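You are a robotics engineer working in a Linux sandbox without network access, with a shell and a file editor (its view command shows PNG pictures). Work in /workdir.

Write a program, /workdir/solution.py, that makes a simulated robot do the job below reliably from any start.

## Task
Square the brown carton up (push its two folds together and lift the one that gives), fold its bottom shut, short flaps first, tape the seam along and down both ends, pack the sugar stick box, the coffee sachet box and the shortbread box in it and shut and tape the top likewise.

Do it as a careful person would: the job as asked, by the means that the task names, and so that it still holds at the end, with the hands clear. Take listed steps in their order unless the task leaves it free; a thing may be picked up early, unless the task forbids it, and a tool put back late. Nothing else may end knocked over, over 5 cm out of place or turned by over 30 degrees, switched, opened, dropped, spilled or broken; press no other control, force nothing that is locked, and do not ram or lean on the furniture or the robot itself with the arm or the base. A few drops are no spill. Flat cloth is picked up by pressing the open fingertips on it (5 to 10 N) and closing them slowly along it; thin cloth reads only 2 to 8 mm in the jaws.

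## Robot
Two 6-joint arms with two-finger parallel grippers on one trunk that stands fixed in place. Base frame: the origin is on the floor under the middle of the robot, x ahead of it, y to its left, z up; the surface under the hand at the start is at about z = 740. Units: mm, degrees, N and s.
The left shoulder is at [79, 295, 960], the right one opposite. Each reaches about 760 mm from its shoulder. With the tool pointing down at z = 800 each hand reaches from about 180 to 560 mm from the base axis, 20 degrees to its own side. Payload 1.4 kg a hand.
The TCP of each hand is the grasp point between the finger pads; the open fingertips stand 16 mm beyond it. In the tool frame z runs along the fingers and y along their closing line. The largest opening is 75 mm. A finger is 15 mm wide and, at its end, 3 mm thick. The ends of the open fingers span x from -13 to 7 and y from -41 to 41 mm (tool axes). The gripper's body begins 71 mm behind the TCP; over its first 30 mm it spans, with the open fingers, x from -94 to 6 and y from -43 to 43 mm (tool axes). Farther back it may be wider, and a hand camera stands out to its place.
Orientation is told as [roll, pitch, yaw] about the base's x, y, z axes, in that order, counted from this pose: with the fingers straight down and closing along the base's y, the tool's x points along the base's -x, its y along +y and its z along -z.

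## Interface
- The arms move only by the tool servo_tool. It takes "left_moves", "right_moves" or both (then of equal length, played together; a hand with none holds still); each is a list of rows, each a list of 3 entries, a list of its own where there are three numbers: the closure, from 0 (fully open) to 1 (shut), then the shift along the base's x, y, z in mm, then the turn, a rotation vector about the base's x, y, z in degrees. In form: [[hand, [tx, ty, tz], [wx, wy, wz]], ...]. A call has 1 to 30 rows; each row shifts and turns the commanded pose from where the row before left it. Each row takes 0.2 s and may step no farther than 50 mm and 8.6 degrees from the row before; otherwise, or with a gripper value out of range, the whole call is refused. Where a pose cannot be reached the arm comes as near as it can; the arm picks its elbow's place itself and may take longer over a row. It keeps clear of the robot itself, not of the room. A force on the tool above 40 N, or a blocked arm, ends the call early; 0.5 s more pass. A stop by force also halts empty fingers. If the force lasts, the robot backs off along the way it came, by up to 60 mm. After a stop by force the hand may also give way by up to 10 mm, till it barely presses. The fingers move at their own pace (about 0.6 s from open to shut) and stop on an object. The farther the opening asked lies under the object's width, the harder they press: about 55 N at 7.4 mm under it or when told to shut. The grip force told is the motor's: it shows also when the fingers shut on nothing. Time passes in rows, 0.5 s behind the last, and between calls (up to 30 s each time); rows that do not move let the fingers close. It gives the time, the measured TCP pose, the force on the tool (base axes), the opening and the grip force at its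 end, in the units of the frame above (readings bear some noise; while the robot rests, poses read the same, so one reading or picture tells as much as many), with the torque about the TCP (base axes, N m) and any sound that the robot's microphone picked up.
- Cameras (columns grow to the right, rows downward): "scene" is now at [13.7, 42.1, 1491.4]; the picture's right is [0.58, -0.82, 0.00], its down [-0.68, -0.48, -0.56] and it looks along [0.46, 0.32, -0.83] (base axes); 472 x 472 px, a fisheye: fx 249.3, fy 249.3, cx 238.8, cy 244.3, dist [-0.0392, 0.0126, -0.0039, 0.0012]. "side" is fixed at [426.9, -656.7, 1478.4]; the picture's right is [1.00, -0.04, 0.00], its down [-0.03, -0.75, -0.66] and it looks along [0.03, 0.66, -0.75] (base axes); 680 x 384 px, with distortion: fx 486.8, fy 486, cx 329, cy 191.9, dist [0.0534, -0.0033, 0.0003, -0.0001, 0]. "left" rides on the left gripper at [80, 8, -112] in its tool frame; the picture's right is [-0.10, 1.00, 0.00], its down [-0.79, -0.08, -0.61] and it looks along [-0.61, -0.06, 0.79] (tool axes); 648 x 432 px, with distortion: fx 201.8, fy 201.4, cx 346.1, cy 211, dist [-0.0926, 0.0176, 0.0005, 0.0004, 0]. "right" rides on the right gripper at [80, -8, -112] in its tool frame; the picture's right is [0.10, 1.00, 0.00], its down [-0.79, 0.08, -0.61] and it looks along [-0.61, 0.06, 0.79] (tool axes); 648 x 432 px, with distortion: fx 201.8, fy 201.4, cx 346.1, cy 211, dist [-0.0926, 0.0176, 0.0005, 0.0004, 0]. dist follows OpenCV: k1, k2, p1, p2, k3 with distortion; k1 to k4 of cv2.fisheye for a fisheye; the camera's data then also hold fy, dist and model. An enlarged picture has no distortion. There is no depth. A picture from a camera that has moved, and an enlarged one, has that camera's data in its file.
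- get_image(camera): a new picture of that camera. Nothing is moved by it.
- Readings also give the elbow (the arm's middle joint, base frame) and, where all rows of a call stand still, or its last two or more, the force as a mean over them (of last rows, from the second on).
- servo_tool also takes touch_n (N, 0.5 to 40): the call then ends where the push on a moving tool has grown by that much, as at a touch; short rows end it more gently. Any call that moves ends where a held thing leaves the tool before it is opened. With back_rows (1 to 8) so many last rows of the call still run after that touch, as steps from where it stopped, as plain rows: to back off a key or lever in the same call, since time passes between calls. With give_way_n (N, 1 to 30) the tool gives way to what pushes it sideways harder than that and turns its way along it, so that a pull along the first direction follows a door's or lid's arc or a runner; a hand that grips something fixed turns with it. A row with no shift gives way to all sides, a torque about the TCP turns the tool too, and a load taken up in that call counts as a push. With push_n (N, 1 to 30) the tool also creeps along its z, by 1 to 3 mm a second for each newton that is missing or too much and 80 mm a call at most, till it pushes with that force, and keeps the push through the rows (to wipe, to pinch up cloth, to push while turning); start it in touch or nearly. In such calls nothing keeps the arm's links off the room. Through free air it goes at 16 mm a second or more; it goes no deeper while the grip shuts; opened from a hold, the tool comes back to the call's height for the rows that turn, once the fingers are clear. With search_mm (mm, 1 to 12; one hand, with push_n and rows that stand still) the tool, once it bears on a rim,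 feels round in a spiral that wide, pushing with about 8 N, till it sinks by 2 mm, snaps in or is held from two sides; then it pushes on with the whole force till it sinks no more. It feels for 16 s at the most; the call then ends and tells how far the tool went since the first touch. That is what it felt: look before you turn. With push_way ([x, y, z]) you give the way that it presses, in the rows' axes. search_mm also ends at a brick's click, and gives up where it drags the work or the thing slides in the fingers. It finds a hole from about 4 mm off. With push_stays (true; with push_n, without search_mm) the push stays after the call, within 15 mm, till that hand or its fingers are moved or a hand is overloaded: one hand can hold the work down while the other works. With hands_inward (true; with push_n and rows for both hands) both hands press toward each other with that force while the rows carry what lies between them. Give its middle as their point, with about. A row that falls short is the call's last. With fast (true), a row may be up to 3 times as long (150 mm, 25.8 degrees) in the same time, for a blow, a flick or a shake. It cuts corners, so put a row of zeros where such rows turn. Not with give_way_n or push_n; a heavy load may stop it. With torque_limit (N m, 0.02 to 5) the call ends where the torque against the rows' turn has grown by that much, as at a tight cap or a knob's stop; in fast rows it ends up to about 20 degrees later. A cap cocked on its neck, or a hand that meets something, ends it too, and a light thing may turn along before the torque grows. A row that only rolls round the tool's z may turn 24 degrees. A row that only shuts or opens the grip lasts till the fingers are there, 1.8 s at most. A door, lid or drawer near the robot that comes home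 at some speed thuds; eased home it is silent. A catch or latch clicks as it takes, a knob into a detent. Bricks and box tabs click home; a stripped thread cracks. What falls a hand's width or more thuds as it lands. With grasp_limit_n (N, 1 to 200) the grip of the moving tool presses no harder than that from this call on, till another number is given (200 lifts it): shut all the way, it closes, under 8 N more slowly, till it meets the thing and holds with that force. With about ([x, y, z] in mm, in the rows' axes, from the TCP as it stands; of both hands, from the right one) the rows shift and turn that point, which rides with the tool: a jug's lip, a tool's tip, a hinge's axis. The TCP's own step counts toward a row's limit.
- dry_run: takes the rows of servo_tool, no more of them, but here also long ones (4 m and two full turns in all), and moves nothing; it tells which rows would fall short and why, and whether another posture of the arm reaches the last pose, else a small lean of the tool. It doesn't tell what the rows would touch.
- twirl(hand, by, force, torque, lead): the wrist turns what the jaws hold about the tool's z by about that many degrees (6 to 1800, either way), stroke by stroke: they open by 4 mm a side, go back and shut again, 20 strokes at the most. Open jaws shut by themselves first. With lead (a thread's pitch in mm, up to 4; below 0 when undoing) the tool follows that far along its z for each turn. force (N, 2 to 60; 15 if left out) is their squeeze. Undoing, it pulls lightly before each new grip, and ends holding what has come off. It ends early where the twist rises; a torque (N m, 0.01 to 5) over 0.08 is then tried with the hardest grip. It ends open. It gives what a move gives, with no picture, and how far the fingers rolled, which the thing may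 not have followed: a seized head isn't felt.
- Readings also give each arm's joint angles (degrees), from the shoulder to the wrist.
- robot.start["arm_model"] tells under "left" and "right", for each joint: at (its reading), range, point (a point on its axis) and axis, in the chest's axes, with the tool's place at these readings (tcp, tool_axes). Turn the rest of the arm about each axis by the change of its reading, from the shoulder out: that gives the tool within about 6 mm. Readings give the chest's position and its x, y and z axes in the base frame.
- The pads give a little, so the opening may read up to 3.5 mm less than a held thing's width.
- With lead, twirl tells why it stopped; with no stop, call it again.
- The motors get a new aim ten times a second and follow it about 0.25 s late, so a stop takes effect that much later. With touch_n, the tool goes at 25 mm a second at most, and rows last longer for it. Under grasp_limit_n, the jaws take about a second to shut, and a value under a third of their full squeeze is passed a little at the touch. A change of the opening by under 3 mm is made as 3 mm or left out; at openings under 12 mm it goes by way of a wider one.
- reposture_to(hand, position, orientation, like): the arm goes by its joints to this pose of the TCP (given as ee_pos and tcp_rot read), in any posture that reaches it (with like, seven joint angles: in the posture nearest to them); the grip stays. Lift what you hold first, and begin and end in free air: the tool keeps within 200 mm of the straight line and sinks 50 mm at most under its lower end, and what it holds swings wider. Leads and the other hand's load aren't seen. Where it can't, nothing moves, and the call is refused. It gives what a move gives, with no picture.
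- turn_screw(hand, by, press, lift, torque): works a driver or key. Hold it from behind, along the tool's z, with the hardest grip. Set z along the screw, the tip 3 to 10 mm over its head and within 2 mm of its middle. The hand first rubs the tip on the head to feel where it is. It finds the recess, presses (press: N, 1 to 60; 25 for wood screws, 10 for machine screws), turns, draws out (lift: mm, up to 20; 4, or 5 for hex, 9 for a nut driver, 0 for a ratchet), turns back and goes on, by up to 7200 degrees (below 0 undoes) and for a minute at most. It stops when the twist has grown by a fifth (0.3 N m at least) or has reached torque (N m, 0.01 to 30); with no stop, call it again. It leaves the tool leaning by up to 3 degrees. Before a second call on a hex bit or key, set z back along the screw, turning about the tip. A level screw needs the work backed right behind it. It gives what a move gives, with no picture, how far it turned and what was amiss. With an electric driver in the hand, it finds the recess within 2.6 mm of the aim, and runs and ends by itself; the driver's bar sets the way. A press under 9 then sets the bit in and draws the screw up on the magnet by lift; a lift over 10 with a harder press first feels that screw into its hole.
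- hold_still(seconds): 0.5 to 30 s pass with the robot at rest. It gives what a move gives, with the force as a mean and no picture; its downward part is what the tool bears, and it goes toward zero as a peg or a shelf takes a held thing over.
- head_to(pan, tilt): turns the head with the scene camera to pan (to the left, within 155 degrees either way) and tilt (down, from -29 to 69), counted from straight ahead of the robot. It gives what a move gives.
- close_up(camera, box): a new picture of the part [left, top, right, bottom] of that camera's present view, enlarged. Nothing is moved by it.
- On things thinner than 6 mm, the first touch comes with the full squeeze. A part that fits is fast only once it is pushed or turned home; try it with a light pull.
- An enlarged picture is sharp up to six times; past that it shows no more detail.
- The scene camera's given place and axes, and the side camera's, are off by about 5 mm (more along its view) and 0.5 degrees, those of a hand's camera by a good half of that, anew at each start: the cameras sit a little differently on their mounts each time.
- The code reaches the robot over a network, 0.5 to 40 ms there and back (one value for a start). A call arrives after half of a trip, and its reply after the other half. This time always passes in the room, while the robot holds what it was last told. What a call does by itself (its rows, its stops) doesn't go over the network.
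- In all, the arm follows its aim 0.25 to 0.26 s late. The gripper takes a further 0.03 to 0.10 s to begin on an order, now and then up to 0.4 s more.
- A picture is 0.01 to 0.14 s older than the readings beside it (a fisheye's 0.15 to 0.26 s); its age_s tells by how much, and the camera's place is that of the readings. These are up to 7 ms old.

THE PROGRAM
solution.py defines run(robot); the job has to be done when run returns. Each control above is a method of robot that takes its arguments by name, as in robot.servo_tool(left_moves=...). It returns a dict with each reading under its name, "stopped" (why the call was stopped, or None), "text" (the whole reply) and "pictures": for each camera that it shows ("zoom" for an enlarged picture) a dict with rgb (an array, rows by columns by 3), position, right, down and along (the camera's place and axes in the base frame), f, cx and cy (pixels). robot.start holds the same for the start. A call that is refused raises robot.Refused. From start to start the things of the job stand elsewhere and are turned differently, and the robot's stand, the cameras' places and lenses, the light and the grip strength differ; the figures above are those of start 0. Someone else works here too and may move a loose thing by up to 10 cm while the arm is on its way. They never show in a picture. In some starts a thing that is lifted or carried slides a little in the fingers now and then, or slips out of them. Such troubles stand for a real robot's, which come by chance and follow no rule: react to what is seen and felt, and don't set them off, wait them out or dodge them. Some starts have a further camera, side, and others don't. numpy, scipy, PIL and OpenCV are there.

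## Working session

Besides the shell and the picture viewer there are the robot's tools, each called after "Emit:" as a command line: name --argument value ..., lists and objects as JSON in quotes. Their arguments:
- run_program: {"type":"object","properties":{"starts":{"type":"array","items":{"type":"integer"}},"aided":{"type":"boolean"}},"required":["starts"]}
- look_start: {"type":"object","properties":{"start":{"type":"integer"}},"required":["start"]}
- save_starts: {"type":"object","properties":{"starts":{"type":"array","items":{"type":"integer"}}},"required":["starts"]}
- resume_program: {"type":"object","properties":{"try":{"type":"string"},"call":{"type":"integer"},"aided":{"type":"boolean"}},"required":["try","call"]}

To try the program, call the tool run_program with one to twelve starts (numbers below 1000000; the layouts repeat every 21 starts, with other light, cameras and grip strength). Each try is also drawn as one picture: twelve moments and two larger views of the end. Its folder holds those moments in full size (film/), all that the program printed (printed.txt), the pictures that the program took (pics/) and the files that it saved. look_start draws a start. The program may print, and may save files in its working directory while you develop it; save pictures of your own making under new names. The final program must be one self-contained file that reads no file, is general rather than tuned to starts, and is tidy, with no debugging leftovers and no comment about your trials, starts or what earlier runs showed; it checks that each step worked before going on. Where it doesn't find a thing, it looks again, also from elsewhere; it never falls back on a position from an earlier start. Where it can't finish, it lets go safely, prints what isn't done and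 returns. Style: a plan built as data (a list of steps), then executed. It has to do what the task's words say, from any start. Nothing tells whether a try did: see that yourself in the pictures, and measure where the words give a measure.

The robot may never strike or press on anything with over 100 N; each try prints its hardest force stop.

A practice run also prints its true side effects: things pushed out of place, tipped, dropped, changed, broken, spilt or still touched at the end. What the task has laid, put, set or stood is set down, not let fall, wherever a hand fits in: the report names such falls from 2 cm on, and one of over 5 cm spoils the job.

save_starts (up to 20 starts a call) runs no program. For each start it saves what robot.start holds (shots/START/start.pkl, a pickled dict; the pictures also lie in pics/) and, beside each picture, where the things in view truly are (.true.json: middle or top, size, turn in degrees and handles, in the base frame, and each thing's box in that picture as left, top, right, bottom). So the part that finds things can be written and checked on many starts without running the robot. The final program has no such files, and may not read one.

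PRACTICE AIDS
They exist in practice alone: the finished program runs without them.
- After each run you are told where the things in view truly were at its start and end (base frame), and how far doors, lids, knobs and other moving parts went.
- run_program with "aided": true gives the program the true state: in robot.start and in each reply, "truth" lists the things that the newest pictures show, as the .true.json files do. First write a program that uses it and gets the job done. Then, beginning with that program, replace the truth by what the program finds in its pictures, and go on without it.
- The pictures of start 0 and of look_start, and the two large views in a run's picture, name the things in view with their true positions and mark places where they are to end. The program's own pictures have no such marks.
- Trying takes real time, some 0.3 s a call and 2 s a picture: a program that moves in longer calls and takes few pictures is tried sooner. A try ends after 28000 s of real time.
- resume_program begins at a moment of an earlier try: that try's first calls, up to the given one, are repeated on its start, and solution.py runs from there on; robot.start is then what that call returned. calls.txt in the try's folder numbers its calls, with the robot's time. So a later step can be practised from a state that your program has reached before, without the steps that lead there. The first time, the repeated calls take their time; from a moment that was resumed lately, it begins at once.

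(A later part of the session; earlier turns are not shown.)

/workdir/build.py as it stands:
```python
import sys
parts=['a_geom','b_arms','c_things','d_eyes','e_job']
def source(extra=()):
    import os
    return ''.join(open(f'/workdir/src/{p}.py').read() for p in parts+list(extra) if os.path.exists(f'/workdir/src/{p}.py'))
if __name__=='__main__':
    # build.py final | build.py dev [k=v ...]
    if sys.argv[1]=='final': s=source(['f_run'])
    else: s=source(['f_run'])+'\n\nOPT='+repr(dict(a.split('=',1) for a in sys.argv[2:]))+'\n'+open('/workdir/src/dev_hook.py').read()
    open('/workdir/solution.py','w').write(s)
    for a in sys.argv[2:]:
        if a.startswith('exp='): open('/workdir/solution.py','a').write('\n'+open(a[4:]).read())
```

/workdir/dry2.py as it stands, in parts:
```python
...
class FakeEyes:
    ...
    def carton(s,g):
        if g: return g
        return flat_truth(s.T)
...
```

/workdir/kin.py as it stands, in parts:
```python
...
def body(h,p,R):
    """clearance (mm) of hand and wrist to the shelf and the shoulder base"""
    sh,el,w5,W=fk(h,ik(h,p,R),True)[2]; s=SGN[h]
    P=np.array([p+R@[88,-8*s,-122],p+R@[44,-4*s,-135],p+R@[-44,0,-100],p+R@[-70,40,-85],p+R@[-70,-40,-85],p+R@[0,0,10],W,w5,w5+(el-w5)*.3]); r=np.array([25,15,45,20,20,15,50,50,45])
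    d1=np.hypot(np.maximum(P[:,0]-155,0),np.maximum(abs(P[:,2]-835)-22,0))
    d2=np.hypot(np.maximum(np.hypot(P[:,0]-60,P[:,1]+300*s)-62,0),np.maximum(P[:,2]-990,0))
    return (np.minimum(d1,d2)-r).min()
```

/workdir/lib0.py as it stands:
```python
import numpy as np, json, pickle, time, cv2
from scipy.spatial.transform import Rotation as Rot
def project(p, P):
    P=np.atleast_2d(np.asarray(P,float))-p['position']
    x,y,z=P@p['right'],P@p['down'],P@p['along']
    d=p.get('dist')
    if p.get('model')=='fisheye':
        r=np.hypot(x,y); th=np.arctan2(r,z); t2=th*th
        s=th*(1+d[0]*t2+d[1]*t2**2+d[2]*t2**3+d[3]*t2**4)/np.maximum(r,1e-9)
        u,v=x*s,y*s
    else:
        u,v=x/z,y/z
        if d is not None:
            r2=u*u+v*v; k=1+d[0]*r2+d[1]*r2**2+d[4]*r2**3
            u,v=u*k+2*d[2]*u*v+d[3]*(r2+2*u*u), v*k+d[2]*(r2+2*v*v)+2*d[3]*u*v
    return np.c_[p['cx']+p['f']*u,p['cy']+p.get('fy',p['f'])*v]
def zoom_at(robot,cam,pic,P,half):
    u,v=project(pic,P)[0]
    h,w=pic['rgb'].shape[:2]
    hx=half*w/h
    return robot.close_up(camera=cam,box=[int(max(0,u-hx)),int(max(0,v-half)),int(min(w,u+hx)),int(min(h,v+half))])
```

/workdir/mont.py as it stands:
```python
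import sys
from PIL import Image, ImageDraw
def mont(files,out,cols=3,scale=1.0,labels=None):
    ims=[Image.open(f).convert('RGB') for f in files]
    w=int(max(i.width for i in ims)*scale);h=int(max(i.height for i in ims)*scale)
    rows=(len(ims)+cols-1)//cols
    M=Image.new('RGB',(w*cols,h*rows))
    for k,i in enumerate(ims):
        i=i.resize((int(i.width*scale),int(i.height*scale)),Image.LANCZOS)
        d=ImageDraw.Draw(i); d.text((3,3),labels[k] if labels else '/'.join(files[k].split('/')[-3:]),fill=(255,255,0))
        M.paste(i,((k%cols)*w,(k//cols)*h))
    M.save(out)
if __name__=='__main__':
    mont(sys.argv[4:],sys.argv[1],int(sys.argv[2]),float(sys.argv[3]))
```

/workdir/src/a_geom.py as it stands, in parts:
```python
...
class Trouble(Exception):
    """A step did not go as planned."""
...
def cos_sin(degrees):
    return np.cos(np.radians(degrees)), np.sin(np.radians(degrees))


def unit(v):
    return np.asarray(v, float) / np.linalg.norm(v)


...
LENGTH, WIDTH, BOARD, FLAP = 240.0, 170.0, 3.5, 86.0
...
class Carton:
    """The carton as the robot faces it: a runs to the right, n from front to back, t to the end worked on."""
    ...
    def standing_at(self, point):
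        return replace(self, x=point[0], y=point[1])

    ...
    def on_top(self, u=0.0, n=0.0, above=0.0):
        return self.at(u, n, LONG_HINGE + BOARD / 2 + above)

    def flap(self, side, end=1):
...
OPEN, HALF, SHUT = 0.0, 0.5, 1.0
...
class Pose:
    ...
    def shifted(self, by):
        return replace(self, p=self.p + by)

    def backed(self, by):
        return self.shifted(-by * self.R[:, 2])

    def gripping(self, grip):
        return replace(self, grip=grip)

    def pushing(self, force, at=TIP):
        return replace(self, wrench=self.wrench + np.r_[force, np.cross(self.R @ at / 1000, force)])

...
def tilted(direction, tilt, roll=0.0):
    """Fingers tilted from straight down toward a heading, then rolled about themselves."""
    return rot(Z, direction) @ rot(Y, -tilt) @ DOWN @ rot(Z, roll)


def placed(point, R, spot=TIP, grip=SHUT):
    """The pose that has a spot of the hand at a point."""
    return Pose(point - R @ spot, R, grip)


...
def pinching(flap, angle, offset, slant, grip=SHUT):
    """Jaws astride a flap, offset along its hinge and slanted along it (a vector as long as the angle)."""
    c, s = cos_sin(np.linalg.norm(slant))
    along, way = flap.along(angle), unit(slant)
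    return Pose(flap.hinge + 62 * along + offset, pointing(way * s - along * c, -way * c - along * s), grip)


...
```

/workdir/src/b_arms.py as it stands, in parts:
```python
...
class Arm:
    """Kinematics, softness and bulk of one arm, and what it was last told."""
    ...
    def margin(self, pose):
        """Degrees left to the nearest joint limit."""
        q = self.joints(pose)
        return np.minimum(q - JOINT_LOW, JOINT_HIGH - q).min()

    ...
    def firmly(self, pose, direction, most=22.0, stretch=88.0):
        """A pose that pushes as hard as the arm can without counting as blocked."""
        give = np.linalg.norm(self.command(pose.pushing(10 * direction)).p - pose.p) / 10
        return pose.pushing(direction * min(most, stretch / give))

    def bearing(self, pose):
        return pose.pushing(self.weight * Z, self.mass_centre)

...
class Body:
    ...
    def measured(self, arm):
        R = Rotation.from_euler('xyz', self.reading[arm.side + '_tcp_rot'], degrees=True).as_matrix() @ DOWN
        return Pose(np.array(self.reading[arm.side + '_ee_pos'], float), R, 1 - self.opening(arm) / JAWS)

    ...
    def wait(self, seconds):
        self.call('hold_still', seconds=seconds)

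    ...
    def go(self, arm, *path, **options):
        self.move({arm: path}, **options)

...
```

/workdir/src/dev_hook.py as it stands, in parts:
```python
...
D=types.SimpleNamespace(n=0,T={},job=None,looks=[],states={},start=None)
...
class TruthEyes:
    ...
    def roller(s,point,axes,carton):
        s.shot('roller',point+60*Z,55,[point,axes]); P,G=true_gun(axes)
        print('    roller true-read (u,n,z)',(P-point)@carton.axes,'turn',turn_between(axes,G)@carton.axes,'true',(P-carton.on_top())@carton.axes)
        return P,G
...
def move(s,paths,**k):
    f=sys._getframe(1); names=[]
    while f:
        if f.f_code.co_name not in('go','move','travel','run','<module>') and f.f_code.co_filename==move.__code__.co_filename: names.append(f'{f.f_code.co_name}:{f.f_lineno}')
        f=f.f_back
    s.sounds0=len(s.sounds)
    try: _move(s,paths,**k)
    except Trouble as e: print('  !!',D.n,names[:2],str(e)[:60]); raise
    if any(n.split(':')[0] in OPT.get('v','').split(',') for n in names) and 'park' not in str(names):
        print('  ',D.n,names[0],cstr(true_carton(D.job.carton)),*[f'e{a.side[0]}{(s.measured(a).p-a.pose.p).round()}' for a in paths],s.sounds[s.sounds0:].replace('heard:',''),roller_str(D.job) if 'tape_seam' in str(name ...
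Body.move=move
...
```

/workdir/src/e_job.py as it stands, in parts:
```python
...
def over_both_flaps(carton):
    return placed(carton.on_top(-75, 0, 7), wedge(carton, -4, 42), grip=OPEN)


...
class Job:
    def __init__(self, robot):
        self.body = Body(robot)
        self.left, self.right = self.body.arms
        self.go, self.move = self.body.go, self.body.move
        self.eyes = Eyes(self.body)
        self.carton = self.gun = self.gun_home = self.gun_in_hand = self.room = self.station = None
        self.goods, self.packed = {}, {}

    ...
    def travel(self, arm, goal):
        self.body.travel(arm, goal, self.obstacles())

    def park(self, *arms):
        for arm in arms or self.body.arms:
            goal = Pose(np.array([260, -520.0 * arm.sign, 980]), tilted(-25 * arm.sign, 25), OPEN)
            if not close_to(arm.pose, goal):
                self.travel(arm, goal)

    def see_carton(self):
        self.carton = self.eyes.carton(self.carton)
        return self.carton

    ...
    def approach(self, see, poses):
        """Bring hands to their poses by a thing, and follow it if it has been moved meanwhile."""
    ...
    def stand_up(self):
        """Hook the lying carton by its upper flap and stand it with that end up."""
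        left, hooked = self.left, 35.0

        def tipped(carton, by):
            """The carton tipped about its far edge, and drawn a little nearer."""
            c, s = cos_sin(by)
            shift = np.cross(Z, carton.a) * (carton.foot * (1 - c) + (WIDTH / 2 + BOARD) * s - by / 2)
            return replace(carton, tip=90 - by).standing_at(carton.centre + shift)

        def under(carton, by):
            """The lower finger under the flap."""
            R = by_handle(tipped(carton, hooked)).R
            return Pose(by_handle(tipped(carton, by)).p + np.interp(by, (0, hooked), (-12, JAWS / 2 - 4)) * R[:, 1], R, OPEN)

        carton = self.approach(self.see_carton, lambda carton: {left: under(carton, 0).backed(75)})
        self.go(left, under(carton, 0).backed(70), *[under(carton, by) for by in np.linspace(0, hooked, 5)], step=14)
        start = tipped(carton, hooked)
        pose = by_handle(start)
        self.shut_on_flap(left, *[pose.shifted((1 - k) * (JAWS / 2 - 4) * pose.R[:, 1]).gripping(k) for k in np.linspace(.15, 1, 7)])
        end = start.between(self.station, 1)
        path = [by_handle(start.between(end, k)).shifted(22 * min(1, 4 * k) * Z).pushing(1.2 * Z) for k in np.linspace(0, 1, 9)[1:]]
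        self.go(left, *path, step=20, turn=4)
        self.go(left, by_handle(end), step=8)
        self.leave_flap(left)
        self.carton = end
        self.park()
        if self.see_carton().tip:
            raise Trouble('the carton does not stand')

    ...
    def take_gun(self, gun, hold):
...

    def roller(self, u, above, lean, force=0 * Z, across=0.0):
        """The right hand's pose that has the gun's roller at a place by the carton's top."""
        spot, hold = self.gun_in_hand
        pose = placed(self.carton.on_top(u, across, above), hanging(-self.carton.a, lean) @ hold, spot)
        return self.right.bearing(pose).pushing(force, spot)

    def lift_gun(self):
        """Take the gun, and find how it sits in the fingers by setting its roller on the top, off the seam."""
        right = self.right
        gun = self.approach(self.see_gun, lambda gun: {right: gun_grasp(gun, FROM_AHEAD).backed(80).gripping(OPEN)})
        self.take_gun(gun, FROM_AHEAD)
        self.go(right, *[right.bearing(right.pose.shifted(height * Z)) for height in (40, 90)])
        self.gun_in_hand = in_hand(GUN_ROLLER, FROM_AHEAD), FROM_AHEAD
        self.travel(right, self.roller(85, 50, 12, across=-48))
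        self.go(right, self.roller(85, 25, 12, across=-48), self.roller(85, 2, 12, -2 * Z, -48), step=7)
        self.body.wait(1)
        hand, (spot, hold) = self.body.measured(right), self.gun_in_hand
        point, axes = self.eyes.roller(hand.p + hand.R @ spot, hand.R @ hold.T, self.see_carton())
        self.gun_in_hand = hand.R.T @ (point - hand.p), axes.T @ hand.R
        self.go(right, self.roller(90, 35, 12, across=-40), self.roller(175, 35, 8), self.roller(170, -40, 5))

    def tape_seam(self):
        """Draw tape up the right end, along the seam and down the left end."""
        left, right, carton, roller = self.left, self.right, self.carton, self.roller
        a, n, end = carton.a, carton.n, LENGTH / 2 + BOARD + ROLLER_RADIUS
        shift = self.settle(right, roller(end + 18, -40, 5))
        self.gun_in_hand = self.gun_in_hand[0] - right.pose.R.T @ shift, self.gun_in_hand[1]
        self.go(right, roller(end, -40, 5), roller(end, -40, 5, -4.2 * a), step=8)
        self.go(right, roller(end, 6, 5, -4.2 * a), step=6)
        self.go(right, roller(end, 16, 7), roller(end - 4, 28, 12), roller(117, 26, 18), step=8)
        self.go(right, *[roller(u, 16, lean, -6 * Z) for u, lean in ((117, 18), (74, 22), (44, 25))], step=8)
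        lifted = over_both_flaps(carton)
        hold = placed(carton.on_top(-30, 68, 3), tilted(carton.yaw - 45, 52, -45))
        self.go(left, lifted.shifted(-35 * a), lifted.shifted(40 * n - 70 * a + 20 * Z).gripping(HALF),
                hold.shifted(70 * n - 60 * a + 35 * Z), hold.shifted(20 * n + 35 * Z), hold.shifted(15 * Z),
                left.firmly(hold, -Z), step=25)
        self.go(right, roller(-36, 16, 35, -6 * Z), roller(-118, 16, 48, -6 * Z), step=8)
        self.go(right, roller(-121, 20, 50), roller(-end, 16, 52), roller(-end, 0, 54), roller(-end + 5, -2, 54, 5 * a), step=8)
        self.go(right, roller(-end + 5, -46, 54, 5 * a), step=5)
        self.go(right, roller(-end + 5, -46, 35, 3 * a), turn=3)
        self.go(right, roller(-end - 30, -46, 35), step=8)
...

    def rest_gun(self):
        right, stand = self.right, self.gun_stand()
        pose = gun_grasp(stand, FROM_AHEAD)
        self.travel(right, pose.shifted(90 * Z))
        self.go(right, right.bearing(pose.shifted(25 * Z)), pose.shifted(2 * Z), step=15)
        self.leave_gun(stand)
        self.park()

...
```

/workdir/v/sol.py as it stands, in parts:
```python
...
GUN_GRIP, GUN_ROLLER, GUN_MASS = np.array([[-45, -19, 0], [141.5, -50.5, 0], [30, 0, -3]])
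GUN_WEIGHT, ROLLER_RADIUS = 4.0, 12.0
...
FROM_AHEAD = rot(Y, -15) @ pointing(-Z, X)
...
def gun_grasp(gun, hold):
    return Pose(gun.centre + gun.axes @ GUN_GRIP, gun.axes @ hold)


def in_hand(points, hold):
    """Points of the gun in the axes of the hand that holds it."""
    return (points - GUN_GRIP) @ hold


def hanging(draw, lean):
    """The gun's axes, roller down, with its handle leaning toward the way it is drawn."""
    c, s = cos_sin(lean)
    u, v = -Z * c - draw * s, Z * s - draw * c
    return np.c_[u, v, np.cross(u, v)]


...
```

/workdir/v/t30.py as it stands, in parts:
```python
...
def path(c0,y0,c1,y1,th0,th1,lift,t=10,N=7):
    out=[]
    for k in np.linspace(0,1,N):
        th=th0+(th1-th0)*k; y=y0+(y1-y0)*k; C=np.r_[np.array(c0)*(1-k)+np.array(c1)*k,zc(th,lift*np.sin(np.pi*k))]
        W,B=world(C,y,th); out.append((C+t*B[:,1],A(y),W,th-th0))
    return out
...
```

View /workdir/v/a.png

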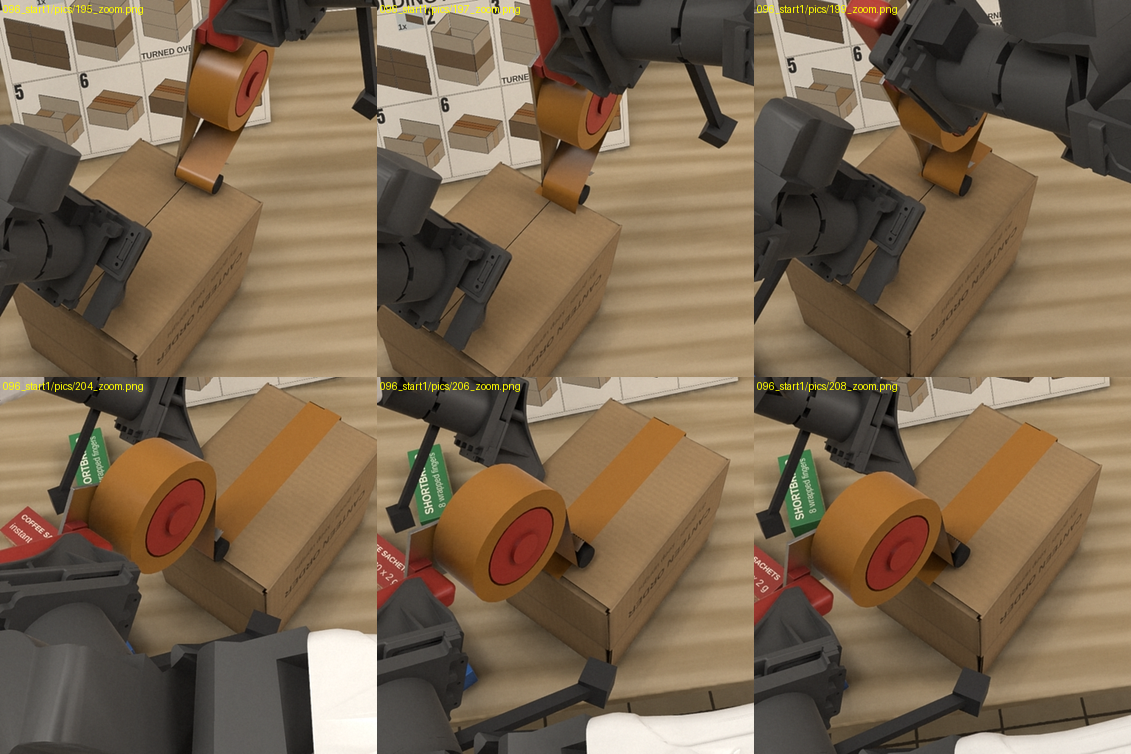

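```bash
cd /workdir && cat > v/t50.py <<'E'
import sys; sys.path.insert(0,'/workdir')
import build; exec(build.source())
np.set_printoptions(precision=0,suppress=True,linewidth=200)
L=Arm('left')
def tipped(carton, by):
    c, s = cos_sin(by)
    shift = np.cross(Z, carton.a) * (carton.foot * (1 - c) + (WIDTH / 2 + BOARD) * s - by / 2)
    return replace(carton, tip=90 - by).standing_at(carton.centre + shift)
for c in (Carton(436,-42,-45,90,90,True),Carton(466,-42,-45,90,90,True),Carton(420,-60,-52,90,90,True)):
  for sl in (55,65,75):
    print(c.x,sl,[ (by,round(L.margin(pinching(tipped(c,by).flap('back'),0,-30*c.a,sl*c.a)))) for by in range(0,40,5)])
E
python3 v/t50.py; grep -n "def flapturn" -A28 lab.py; cat dry2.py
```

```text
436 55 [(0, 16), (5, 24), (10, 26), (15, 30), (20, 34), (25, 38), (30, 43), (35, 48)]
436 65 [(0, 11), (5, 18), (10, 25), (15, 32), (20, 38), (25, 44), (30, 47), (35, 47)]
436 75 [(0, 6), (5, 11), (10, 16), (15, 21), (20, 26), (25, 31), (30, 35), (35, 39)]
466 55 [(0, 17), (5, 27), (10, 30), (15, 34), (20, 37), (25, 42), (30, 46), (35, 52)]
466 65 [(0, 12), (5, 19), (10, 26), (15, 32), (20, 38), (25, 44), (30, 49), (35, 51)]
466 75 [(0, 8), (5, 13), (10, 18), (15, 23), (20, 27), (25, 32), (30, 36), (35, 40)]
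420 55 [(0, 12), (5, 22), (10, 31), (15, 35), (20, 39), (25, 43), (30, 48), (35, 53)]
420 65 [(0, 7), (5, 15), (10, 22), (15, 29), (20, 35), (25, 41), (30, 44), (35, 45)]
420 75 [(0, 3), (5, 8), (10, 14), (15, 19), (20, 25), (25, 29), (30, 34), (35, 38)]
34:def flapturn(b,c1,y1,sg=1,g=45,th0=30,h0=137,u=-20):
35-    """lying tube, open flaps toward the robot -> standing with them up"""
36-    C0,B=b.pose3(); a=B[:,0]*np.sign(B[:,0]@A(-80)); y0=yaw(a); C0[2]=828.5
37-    def tool(y,th):
38-        a,t,n=Bof(y,th).T; c,s=cs(g); return frame(t*c+a*s,y=n)
39-    G=np.array([u,-112,87.]); B0=Bof(y0,0); E=C0-88.5*Z+h0*B0[:,1]
40-    def tipped(th): B=Bof(y0,th); return E+B@([0,-h0,88.5]+G)
41-    R=tool(y0,th0); p=tipped(0)
42-    b.go(left=[(p-R[:,2]*70+Z*80,R,0),(p-R[:,2]*70,R,0)],step=40,turn=8); b.st('before')
43-    b.go(left=(p-R[:,1]*20,R,0),step=15); b.st('in')
44-    b.go(left=[(tipped(th)+Z*(th0-th)*.8,R,0) for th in np.linspace(0,th0,4)],step=15); b.st('hooked')
45-    b.go(left=[(None,None,.5),(None,None,1)]); b.st('shut'); print(b.r['left_grip_width'])
46-    Ca=tipped(th0)-Bof(y0,th0)@G; W=[]
47-    for k in np.linspace(0,1,9)[1:]:
48-        th=th0+(90-th0)*k; B=Bof(y0+(y1-y0)*k,th); c,s=cs(th); C=Ca*(1-k)+np.r_[c1,0]*k; C[2]=740+h0*s+88.5*c+25*min(1,k*4)
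49-        W.append((C+B@G,tool(y0+(y1-y0)*k,th),1))
50-    b.go(left=W[:4],step=20,turn=4); b.st('half')
51-    b.go(left=W[4:],step=20,turn=4); b.st('turned')
52-    p,R,_=W[-1]; b.go(left=(p-Z*27,R,1),step=8); b.st('down')
53-    b.go(left=[(None,None,.6),(None,None,.6),(p-Z*27-R[:,2]*70,R,.6)],step=15); b.st('free')
54-def stand(c,y,fl,zc=877):
55-    B=Bof(y,90); return carton(np.r_[c,zc]-B[:,2]*88.5,B,90,fl)
56-def frame2(b):
57-    C,B=b.pose3(); y=yaw(B[:,0]*np.sign(B[:,0]@A(-70))); a=A(y); return C,y,a,np.cross(Z,a)
58-def flapcmd(h,hinge,w,f,r,R,F,off=0,g=1):
59-    co,si=cs(f); d=Z*co+w*si; m=-w*co+Z*si
60-    return (*ff(h,touch(h,hinge+r*d+(2+off)*m,-m,R,75*(1-g)),R,-m*F*72/r),g)
61-def shorts(b,fmax,hold=0,f1=0):
62-    C,y,a,n=frame2(b); fs=(0,30,60,90,120,150)
"""offline run of the plan with a fake robot and perfect eyes"""
import sys,json,glob,types,warnings; sys.path.insert(0,'/workdir'); warnings.simplefilter('ignore')
import build,numpy as np
from scipy.spatial import cKDTree
import geo
M=types.ModuleType('sol'); sys.modules['sol']=M; exec(compile(build.source(),'sol','exec'),M.__dict__); globals().update({k:v for k,v in M.__dict__.items() if not k.startswith('__')})
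np.set_printoptions(precision=1,suppress=True,linewidth=200)
EDGE=dict(enumerate([(250,735),(260,520),(200,600),(245,530),(295,440),(330,530),(240,600),(210,620),(340,470),(205,500),(265,550),(225,520),(300,520),(205,600),(340,540),(270,500),(270,500),(200,520),(230,600),(215,600),(270,460)]))
def truth(s):
    T={}
    for f in glob.glob(f'/workdir/shots/{s}/pics/*.true.json'):
        for t in json.load(open(f))['things']: T[t['name']]=t
    return T
def flat_truth(T):
    if 'brown carton left wall' in T and 'brown carton right wall' in T:
        l,r=[np.array(T['brown carton '+k+' wall']['centre']) for k in ('left','right')]; c=(l+r)/2
        return Carton(c[0],c[1],heading(r-l),90.,2.)
    for side,u in (('front',-85),('left',-120),('right',120),('back',85)):
        for end,t in (('bottom',-92),('top',92)):
            k=f'brown carton {side} {end} flap'
            if k in T:
                yaw=wrapped(heading(T[k]['axis'])+90,180)-90; c=np.array(T[k]['centre'])-u*toward(yaw)-t*toward(yaw+90); return Carton(c[0],c[1],yaw,90.,2.)
class FakeEyes:
    S=1
    def __init__(s,body): s.T=truth(s.S)
    def room(s): return types.SimpleNamespace(front=EDGE[s.S][0],left=EDGE[s.S][1],fixtures=[])
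    def carton(s,g):
        if g: return g
        return flat_truth(s.T)
    def goods(s,names,g): return {k:g[k] if k in g else on_table(*s.T[k]['centre'][:2],s.T[k]['yaw'],GOODS[k]) for k in names}
    def gun(s,g): return g or on_table(602,-500,18,GUN_SIZE)
    def roller(s,p,a,c): return p,a
    def __getattr__(s,n): return lambda *a,**k: True
M.Eyes=FakeEyes
def gap(L,R):
    A=geo.hand('left',L.p,L.R,75*(1-L.grip)); B=geo.hand('right',R.p,R.R,75*(1-R.grip)); fat=lambda k:16 if k in('wrist','fore') else 0
    if np.linalg.norm(L.p-R.p)>520: return (99,)
    return min((round(cKDTree(P).query(Q)[0].min()-fat(k)-fat(m)),k,m) for k,P in A.items() for m,Q in B.items())
class Fake:
    def __init__(s):
        s.t=0; s.start={'text':'','stopped':None,'pictures':{}}
        for h,p in (('left',[330,220,1000]),('right',[270,-60,960])): s.start.update({h+'_ee_pos':p,h+'_tcp_rot':[0,0,0],h+'_grip_width':75})
    def servo_tool(s,**k):
        s.t+=.5+.2*max(len(k.get(h+'_moves',[])) for h in ('left','right')); return dict(s.start,text='heard: rip, snap')
    def hold_still(s,seconds): s.t+=seconds; return s.start
import os
LOG=[]; CHECK=True; FING='FING' in os.environ
_move=Body.move
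def line():
    f=sys._getframe(2); out=[]
    while f:
        if f.f_code.co_filename=='sol' and f.f_code.co_name not in('go','move','travel'): out.append(f'{f.f_code.co_name}:{f.f_lineno}')
        f=f.f_back
    return '<'.join(out[:2])
def move(s,paths,**k):
    job=JOB[0]; where=line(); cur={a:a.pose for a in s.arms}; aim={a:a.aim for a in s.arms}; worst={'m':(99,),'gap':(99,),'body':(99,),'err':(0,),'gun':(99,)}; hit={}
    for i in range(max(map(len,paths.values()))):
        for a,p in paths.items():
            q=p[min(i,len(p)-1)]; m=a.margin(q); worst['m']=min(worst['m'],(round(m),a.side,i,'q%d'%np.argmin(np.minimum(a.joints(q)-JOINT_LOW,JOINT_HIGH-a.joints(q)))))
            if m<0: LOG.append((where,worst,hit)); raise Trouble(f'reach {where} {worst["m"]}')
            prev=aim[a]; cur[a]=q; aim[a]=a.command(q); worst['err']=max(worst['err'],(round(np.linalg.norm(aim[a].p-q.p)),a.side))
            mid=Pose((prev.p+aim[a].p)/2,turned(turn_between(prev.R,aim[a].R)/2)@prev.R)
            worst['m']=min(worst['m'],(round(a.margin(aim[a])),a.side,i,'cmd'),(round(a.margin(mid)),a.side,i,'mid'))
            worst['body']=min(worst['body'],(round(min(geo.body(a.side,x.p,x.R) for x in (q,aim[a]))),a.side))
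            if CHECK and job.carton and not (s.opening(a)<6 and q.grip==1 and s.holding.get(a)):
                Hn=geo.hand(a.side,q.p,q.R,75*(1-q.grip))
                for j,b in enumerate(job.carton.panels()):
                    for nm,P in Hn.items():
                        d=b.distance(P).min()
                        if nm[0]=='f' and nm!='fore':
                            if FING and d<2: key=f'{a.side[0]}F/{SIDES[j//3][0]}{"Wud"[j%3]}'; hit[key]=min(hit.get(key,99),round(d))
                        elif d<5: key=f'{a.side[0]}{nm}/{SIDES[j//3][0]}{"Wud"[j%3]}'; hit[key]=min(hit.get(key,99),round(d))
        if CHECK:
            worst['gap']=min(worst['gap'],gap(aim[s.left],aim[s.right]))
            if len(s.right.load):
                G=s.right.load; P=cur[s.right].p+G[:,:3]@cur[s.right].R.T; L=cur[s.left]
                worst['gun']=min(worst['gun'],(round((cKDTree(np.concatenate(list(geo.hand('left',L.p,L.R,75*(1-L.grip)).values()))).query(P)[0]-G[:,3]).min()),))
    LOG.append((where,worst,hit)); _move(s,paths,**k)
Body.move=move; Body.holding={}
Body.measured=lambda s,a:a.pose.relaxed() if a.pose else Pose(np.array(s.reading[a.side+'_ee_pos'],float),DOWN,0)
def opening(s,a):
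    f=sys._getframe(1).f_code.co_name
    return {'shut_on_flap':2.8,'take_gun':21.8,'take_box':50}.get(f,75)
Body.opening=opening
JOB=[None]
_drag=Job.drag_nearer
def drag(job,name):
    P=[]; go=job.go
    def spy(arm,*p,**k): P.append(p[0].p+p[0].R@TIP); go(arm,*p,**k)
    job.go=spy; _drag(job,name); job.go=go; b=job.goods[name]; d=(P[-1]-P[0])*[1,1,0]; e=(P[0]-b.centre)*[1,1,0]; r=np.linalg.norm(e)
    w=np.exp(-np.linalg.norm(d)/60); e2=unit(unit(e)*w+unit(d)*(1-w)); c=P[-1]-e2*r
    job.goods[name]=on_table(c[0],c[1],heading(e2),b.size); print('    drag',name,b.centre[:2],'->',c[:2])
Job.drag_nearer=drag
_carry=Job.carry_aside
def carry(job,name,place): print('    carry',name,job.goods[name].centre[:2],'->',place.centre[:2],round(heading(place.axes[:,0]))); _carry(job,name,place)
Job.carry_aside=carry
def show():
    for w,x,hit in LOG:
        out=[f'{k}{v}' for k,v in x.items() if (v[0]>95 if k=='err' else v[0]<{'m':4,'gap':35,'body':5,'gun':20}[k])]
        if out or hit: print('   ',w,*out,hit or '')
    LOG.clear()
def newjob(S):
    FakeEyes.S=S; r=Fake(); job=Job(r); JOB[0]=job; return job,r
def run(S,upto=99,quiet=False):
    job,r=newjob(S)
    for name,step,*a in M.PLAN[:upto]:
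        try: step(job,*a)
        except Trouble as e: show(); print(S,name,'TROUBLE',e); return
        show()
        if not quiet: print(S,name,'t=%.0f'%r.t)
if __name__=='__main__':
    for S in sys.argv[2:]: run(int(S),int(sys.argv[1]),len(sys.argv)>3)
```

```bash
cd /workdir && python3 - <<'E'
s=open('src/e_job.py').read()
a=s.index("    def roller(self, u, above"); b=s.index("    def rest_gun(self):")
s=s[:a]+'''    def roller(self, u, above, lean, force=0 * Z, across=0.0):
        """The right hand's pose that has the gun's roller at a place by the carton's top."""
        spot, hold = self.gun_in_hand
        pose = placed(self.carton.on_top(u, across, above) + self.trim, hanging(-self.carton.a, lean) @ hold, spot)
        return self.right.bearing(pose).pushing(force, spot)

    def draw(self, *stages, step=8):
        """Lead the roller through stages, and trim the aim by how far it has strayed where nothing holds it."""
        self.go(self.right, *[self.roller(*stage) for stage in stages], step=step)
        hand, pose = self.body.measured(self.right), self.right.pose
        error = pose.p - self.trim - hand.p + (pose.R - hand.R) @ self.gun_in_hand[0]
        if len(stages[-1]) > 3:
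            error = error - unit(stages[-1][3]) * (error @ unit(stages[-1][3]))
            error = error - self.carton.a * (error @ self.carton.a)
        if np.linalg.norm(error) > 35:
            raise Trouble('the tape gun is held back')
        self.trim = self.trim + 0.8 * error
        return np.linalg.norm(error)

    def bring_roller(self, *stages):
        """Draw through the air, until the roller is really at the last stage."""
        for _ in range(4):
            if self.draw(*stages) < 3.5:
                return
            stages = stages[-1:]

    def lift_gun(self):
        """Take the gun, and find how it sits in the fingers by setting its roller on the top, off the seam."""
        right = self.right
        gun = self.approach(self.see_gun, lambda gun: {right: gun_grasp(gun, FROM_AHEAD).backed(80).gripping(OPEN)})
        self.take_gun(gun, FROM_AHEAD)
        self.go(right, *[right.bearing(right.pose.shifted(height * Z)) for height in (40, 90)])
        self.gun_in_hand, self.trim = (in_hand(GUN_ROLLER, FROM_AHEAD), FROM_AHEAD), 0 * Z
        self.travel(right, self.roller(85, 50, 12, across=-48))
        self.go(right, self.roller(85, 25, 12, across=-48), self.roller(85, 2, 12, -2 * Z, -48), step=7)
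        self.body.wait(1)
        hand, (spot, hold) = self.body.measured(right), self.gun_in_hand
        point, axes = self.eyes.roller(hand.p + hand.R @ spot, hand.R @ hold.T, self.see_carton())
        self.gun_in_hand = hand.R.T @ (point - hand.p), axes.T @ hand.R
        self.go(right, self.roller(90, 35, 12, across=-40), self.roller(175, 35, 8), self.roller(170, -40, 5))

    def tape_seam(self):
        """Draw tape up the right end, along the seam and down the left end."""
        left, carton, draw = self.left, self.carton, self.draw
        a, n, end = carton.a, carton.n, LENGTH / 2 + BOARD + ROLLER_RADIUS
        self.bring_roller((end + 16, -46, 5))
        draw((end, -46, 5), (end, -46, 5, -4.2 * a))
        draw((end, -28, 5, -4.2 * a), step=6)
        draw((end, -10, 5, -4.2 * a), step=6)
        self.bring_roller((end + 2, -10, 5), (end + 2, 18, 7), (end - 4, 26, 12), (115, 24, 18))
        draw((115, 14, 18), (115, 14, 18, -6 * Z))
        draw((74, 14, 22, -6 * Z), (44, 14, 25, -6 * Z))
        lifted = over_both_flaps(carton)
        hold = placed(carton.on_top(-30, 68, 3), tilted(carton.yaw - 45, 52, -45))
        self.go(left, lifted.shifted(-35 * a), lifted.shifted(40 * n - 70 * a + 20 * Z).gripping(HALF),
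                hold.shifted(70 * n - 60 * a + 35 * Z), hold.shifted(20 * n + 35 * Z), hold.shifted(15 * Z),
                left.firmly(hold, -Z), step=25)
        draw((-36, 14, 35, -6 * Z))
        draw((-116, 14, 48, -6 * Z))
        self.bring_roller((-118, 18, 50), (-end - 5, 18, 52), (-end - 5, -12, 54))
        draw((-end, -12, 54), (-end + 3, -12, 54, 5 * a))
        draw((-end + 3, -32, 54, 5 * a), step=5)
        draw((-end + 3, -50, 54, 5 * a), step=5)
        self.go(self.right, self.roller(-end + 3, -50, 35, 3 * a), turn=3)
        draw((-end - 30, -50, 35))
        self.go(left, hold.shifted(15 * Z), hold.shifted(70 * n - 60 * a + 35 * Z))
        self.park(left)

'''+s[b:]
s=s.replace("left, hooked = self.left, 35.0","left, hooked = self.left, 15.0 if self.carton.floored else 35.0")
s=s.replace("self.goods, self.packed = {}, {}","self.goods, self.packed, self.trim = {}, {}, 0 * Z")
open('src/e_job.py','w').write(s)
s=open('src/dev_hook.py').read()
s=s.replace("print('  ',D.n,names[0],cstr","print('  ',D.n,names[0].split(':')[0][:9],cstr")
open('src/dev_hook.py','w').write(s)
E
python3 build.py dev v=tape_seam,stand_up,pack resume=093_start1:136 upto=17 look=1
```

```text
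(no output)
```

Emit:
resume_program --try "093_start1" --call 136 --aided true

```text
start 1: the program ran to its end; ended at 405 s after 53 calls; force stops 0; side effects: order coffee broken; order carton back bottom is still touched; order gun is still touched; picture: runs/097_start1/film.png
truly, at the start (base frame, mm): brown carton middle [471.0, -60.0, 742.0], turned -88.0 degrees; sugar stick box middle [330.0, 179.0, 758.0], turned 31.0 degrees; brown carton inside top [427.0, -62.0, 828.0], turned -88.0 degrees; coffee sachet box middle [462.0, 197.0, 760.0], turned -97.0 degrees; shortbread box middle [582.0, 190.0, 757.0], turned 12.0 degrees; brown carton left bottom flap middle [380.0, -29.0, 749.0], turned to 0.0 degrees (shut 90.0, open 0.0); brown carton front bottom flap middle [377.0, -64.0, 742.0], turned to 0.0 degrees (shut 90.0, open 0.0); brown carton back bottom flap middle [384.0, -234.0, 752.0], turned to 0.0 degrees (shut 90.0, open 0.0); brown carton left wall middle [470.0, -25.0, 749.0], turned to 2.0 degrees (shut 90.0, open 0.0); brown carton right bottom flap middle [390.0, -269.0, 745.0], turned to -0.0 degrees (shut 90.0, open 0.0); brown carton back wall middle [478.0, -230.0, 752.0], turned to 178.0 degrees (shut 90.0, open 0.0); brown carton left top flap middle [559.0, -21.0, 749.0], turned to 0.0 degrees (shut 90.0, open 0.0); brown carton right wall middle [480.0, -265.0, 745.0], turned to 2.0 degrees (shut 90.0, open 0.0); brown carton front top flap middle [565.0, -56.0, 742.0], turned to 0.0 degrees (shut 90.0, open 0.0); brown carton back top flap middle [572.0, -226.0, 752.0], turned to 0.0 degrees (shut 90.0, open 0.0); brown carton right top flap middle [570.0, -261.0, 745.0], turned to -0.0 degrees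 (shut 90.0, open 0.0)
truly, at the end (base frame, mm): brown carton middle [372.0, -119.0, 876.0], turned -43.0 degrees; sugar stick box middle [330.0, 179.0, 758.0], turned 31.0 degrees; brown carton inside top [432.0, -56.0, 921.0], turned -43.0 degrees; coffee sachet box middle [457.0, 250.0, 760.0], turned -135.0 degrees; shortbread box middle [582.0, 190.0, 757.0], turned 12.0 degrees; brown carton back bottom flap middle [460.0, -22.0, 927.0], turned to 90.3 degrees (shut 90.0, open 0.0); red tape gun middle [268.0, 112.0, 892.0], turned -47.0 degrees; brown carton back wall middle [489.0, 9.0, 876.0], turned to 89.2 degrees (shut 90.0, open 0.0); brown carton left bottom flap middle [374.0, 0.0, 920.0], turned to 93.7 degrees (shut 90.0, open 0.0); brown carton left wall middle [342.0, 29.0, 876.0], turned to 90.8 degrees (shut 90.0, open 0.0); brown carton front bottom flap middle [402.0, -87.0, 927.0], turned to 89.6 degrees (shut 90.0, open 0.0); brown carton right bottom flap middle [488.0, -109.0, 923.0], turned to 90.0 degrees (shut 90.0, open 0.0); brown carton back top flap middle [487.0, 6.0, 782.0], turned to 5.5 degrees (shut 90.0, open 0.0); brown carton left top flap middle [343.0, 28.0, 786.0], turned to 2.0 degrees (shut 90.0, open 0.0); brown carton right wall middle [519.0, -138.0, 876.0], turned to 90.8 degrees (shut 90.0, open 0.0); brown carton front top flap middle [373.0, -117.0, 783.0], turned to 2.6 degrees (shut 90.0, open 0.0)
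truly, parts that move: brown carton left bottom flap turns from 90 (shut) to 0 (open) degrees: 0 at the start, 0 to 93.8 on the way, 93.7 at the end; brown carton front bottom flap turns from 90 (shut) to 0 (open) degrees: 0 at the start, 0 to 89.9 on the way, 89.6 at the end; brown carton back bottom flap turns from 90 (shut) to 0 (open) degrees: 0 at the start, 0 to 90.3 on the way, 90.3 at the end; brown carton left wall turns from 90 (shut) to 0 (open) degrees: 2 at the start, 2 to 90.8 on the way, 90.8 at the end; brown carton right bottom flap turns from 90 (shut) to 0 (open) degrees: -0 at the start, -0 to 90.1 on the way, 90 at the end; brown carton back wall turns from 90 (shut) to 0 (open) degrees: 178 at the start, 89.2 to 178 on the way, 89.2 at the end; brown carton left top flap turns from 90 (shut) to 0 (open) degrees: 0 at the start, 0 to 2 on the way, 2 at the end; brown carton right wall turns from 90 (shut) to 0 (open) degrees: 2 at the start, 2 to 90.8 on the way, 90.8 at the end
 1.  0.]
   153 draw (423,-58) yaw -45 l94 r90 f89 b90 er[-4. -1. -3.]   rol[152.  -1. -44.] true[154.  -4. -46.] turn[0. 0. 0.]
   155 draw (423,-58) yaw -45 l94 r90 f89 b90 er[-4.  1. -8.]  rip  rol[130.  -0. -49.] true[134.  -5. -51.] turn[-0.  0.  0.]
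   157 draw (423,-58) yaw -45 l94 r90 f89 b90 er[-3.  1. -9.]   rol[130.   1. -30.] true[135.  -4. -33.] turn[-0.  0.  0.]
   159 draw (423,-58) yaw -45 l94 r90 f89 b90 er[-3.  1. -9.]   rol[130.   0. -10.] true[136.  -4. -12.] turn[-0. -0.  0.]
   161 draw (423,-58) yaw -45 l94 r90 f89 b90 er[-3. -2. -9.]   rol[114.  -4.  23.] true[115.  -8.  20.] turn[-1.  1.  0.]
   163 draw (423,-58) yaw -45 l94 r90 f89 b90 er[ -5.  -2. -10.]   rol[113.  -4.  23.] true[113.  -6.  20.] turn[-1.  1.  0.]
   165 draw (423,-58) yaw -45 l94 r90 f89 b90 er[-5. -3. -8.]   rol[116.   1.  26.] true[116.  -3.  23.] turn[-1.  1.  1.]
   167 draw (423,-58) yaw -45 l94 r90 f90 b90 er[ -2.  -2. -11.]  snap, rip  rol[117.   1.  11.] true[118.  -0.  11.] turn[-0.  0.  1.]
   169 draw (423,-58) yaw -45 l94 r90 f90 b90 er[  1.  -3. -11.]  rip, rip  rol[52.  2. 12.] true[53.  1. 11.] turn[-1.  0.  1.]
   171 tape_seam (422,-58) yaw -45 l94 r90 f90 b90 el[-3.  5. -3.]  
   172 draw (422,-58) yaw -45 l94 r90 f90 b90 er[  0.  -4. -11.]  rip, rip  rol[-26.  -1.  13.] true[-23.  -3.  11.] turn[-2. -0.  1.]
   174 draw (422,-58) yaw -45 l94 r90 f90 b90 er[  1.  -4. -11.]  rip, rip  rol[-104.    3.   14.] true[-102.    3.   10.] turn[-2. -0.  1.]
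   176 draw (422,-58) yaw -45 l94 r90 f90 b90 er[  7. -10.  17.]   rol[-121.    2.   14.] true[-119.    7.   11.] turn[-1. -0.  1.]
   178 draw (422,-58) yaw -45 l94 r90 f90 b90 er[ 14. -18.  36.]   rol[-124.   -0.   13.] true[-120.    4.   10.] turn[-1.  0.  1.]
   180 draw (422,-58) yaw -45 l94 r90 f90 b90 er[ 19. -26.  55.]   rol[-128.   -3.   11.] true[-124.   -0.    8.] turn[-2.  0.  1.]
   182 draw (422,-57) yaw -45 l94 r90 f90 b90 er[ 21. -33.  71.]   rol[-131.   -6.    8.] true[-125.   -4.    7.] turn[-2.  0.  1.]
   184 draw (426,-54) yaw -45 l94 r90 f90 b90 er[ 21. -35.  85.]   rol[-128.   -9.    7.] true[-126.   -4.    7.] turn[-1.  0.  2.]
   186 draw (431,-48) yaw -45 l94 r90 f90 b90 er[ 20. -32. 111.]   rol[-129.  -10.   -1.] true[-125.   -4.    4.] turn[1. 0. 1.]
   188 draw (430,-54) yaw -43 l94 r90 f90 b90 er[ 12. -18.  -4.]  snap  rol[-136.   -8. -147.] true[-134.   -1. -152.] turn[-1.  0.  2.]
FAILED tape the bottom: the tape gun is held back | 189 (430,-54) yaw -43 l94 r90 f90 b90
```

```bash
cd /workdir && ls runs/097_start1/pics/*.png | tail -9; python3 mont.py v/a.png 3 1 $(ls runs/097_start1/pics/*.png | tail -8 | head -6)
```

```text
runs/097_start1/pics/211_zoom.png
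runs/097_start1/pics/213_zoom.png
runs/097_start1/pics/215_zoom.png
runs/097_start1/pics/217_zoom.png
runs/097_start1/pics/219_zoom.png
runs/097_start1/pics/221_zoom.png
runs/097_start1/pics/223_zoom.png
runs/097_start1/pics/225_zoom.png
runs/097_start1/pics/228_zoom.png
```

View /workdir/v/a.png

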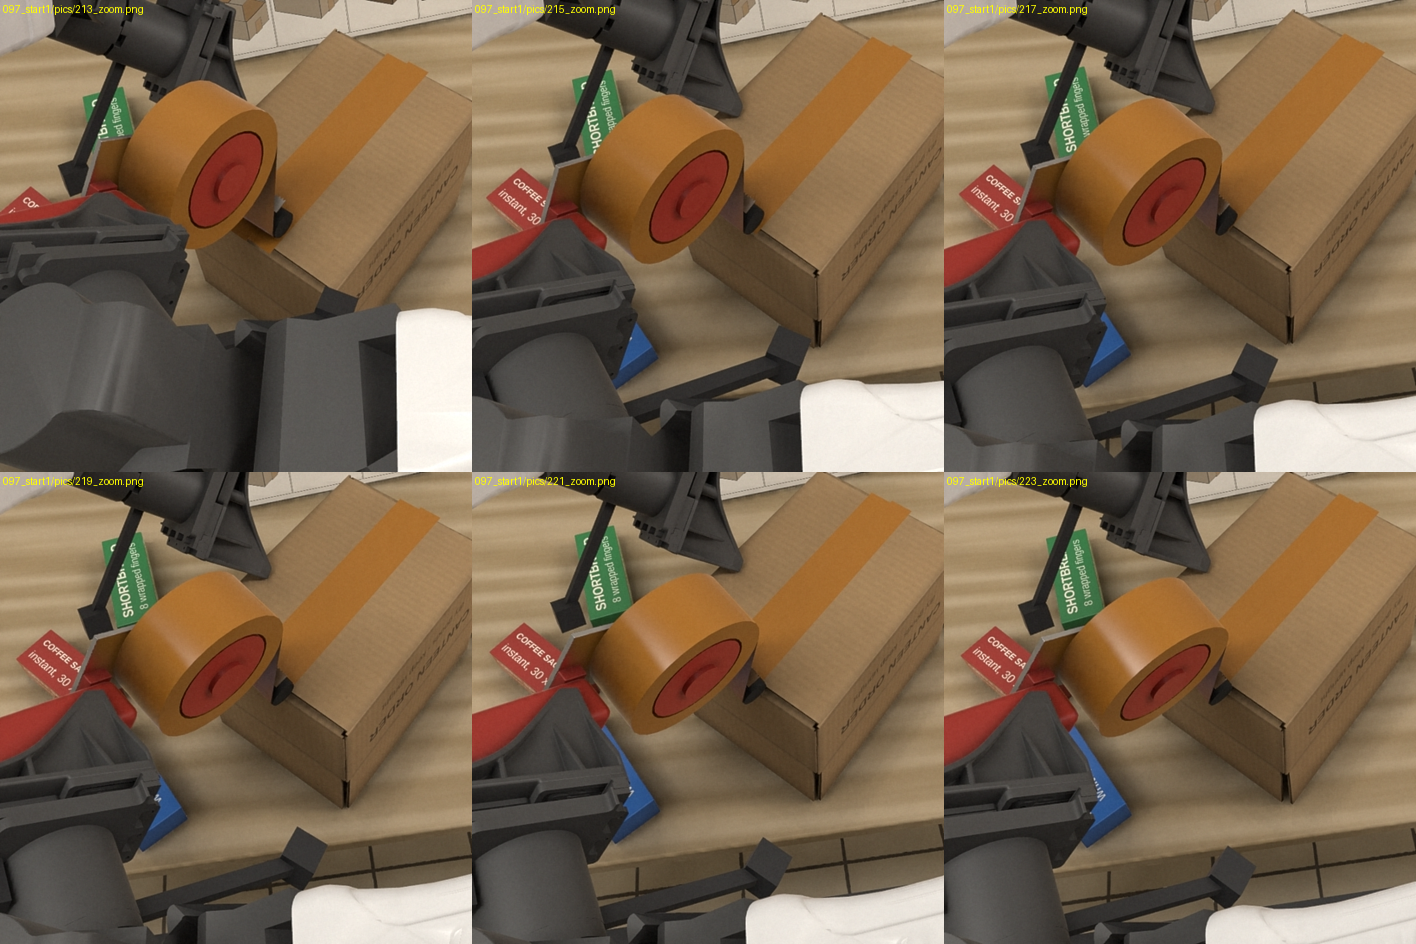

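```bash
cd /workdir && python3 - <<'E'
s=open('src/e_job.py').read()
s=s.replace('''        if len(stages[-1]) > 3:
            error = error - unit(stages[-1][3]) * (error @ unit(stages[-1][3]))
            error = error - self.carton.a * (error @ self.carton.a)
''','')
s=s.replace("by how far it has strayed where nothing holds it.","by how far it has strayed.")
a=s.index("        self.bring_roller((end + 16"); b=s.index("        lifted = over_both_flaps(carton)")
s=s[:a]+'''        self.bring_roller((end + 14, -46, 5))
        draw((end, -46, 5), (end, -46, 5, -5.2 * a))
        draw((end, -30, 5, -5.2 * a), step=6)
        draw((end, -12, 5, -5.2 * a), step=6)
        self.bring_roller((end + 2, -12, 5), (end + 2, 18, 7), (end - 4, 24, 12), (115, 22, 18))
        draw((115, 12, 18), (115, 12, 18, -6 * Z))
        draw((74, 12, 22, -6 * Z), (44, 12, 25, -6 * Z))
'''+s[b:]
a=s.index("        draw((-36, 14, 35"); b=s.index("        self.go(left, hold.shifted(15 * Z), hold.shifted(70")
s=s[:a]+'''        draw((-36, 12, 35, -6 * Z))
        draw((-114, 12, 48, -6 * Z))
        self.bring_roller((-116, 18, 50), (-end - 10, 20, 52))
        self.bring_roller((-end - 8, -12, 54))
        draw((-end, -12, 54), (-end, -12, 54, 5.2 * a))
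        draw((-end, -32, 54, 5.2 * a), step=5)
        draw((-end, -50, 54, 5.2 * a), step=5)
        self.go(self.right, self.roller(-end, -50, 35, 3 * a), turn=3)
        draw((-end - 30, -50, 35))
'''+s[b:]
open('src/e_job.py','w').write(s)
E
python3 build.py dev v=tape_seam,stand_up,pack resume=093_start1:136 upto=17 look=1
```

```text
(no output)
```

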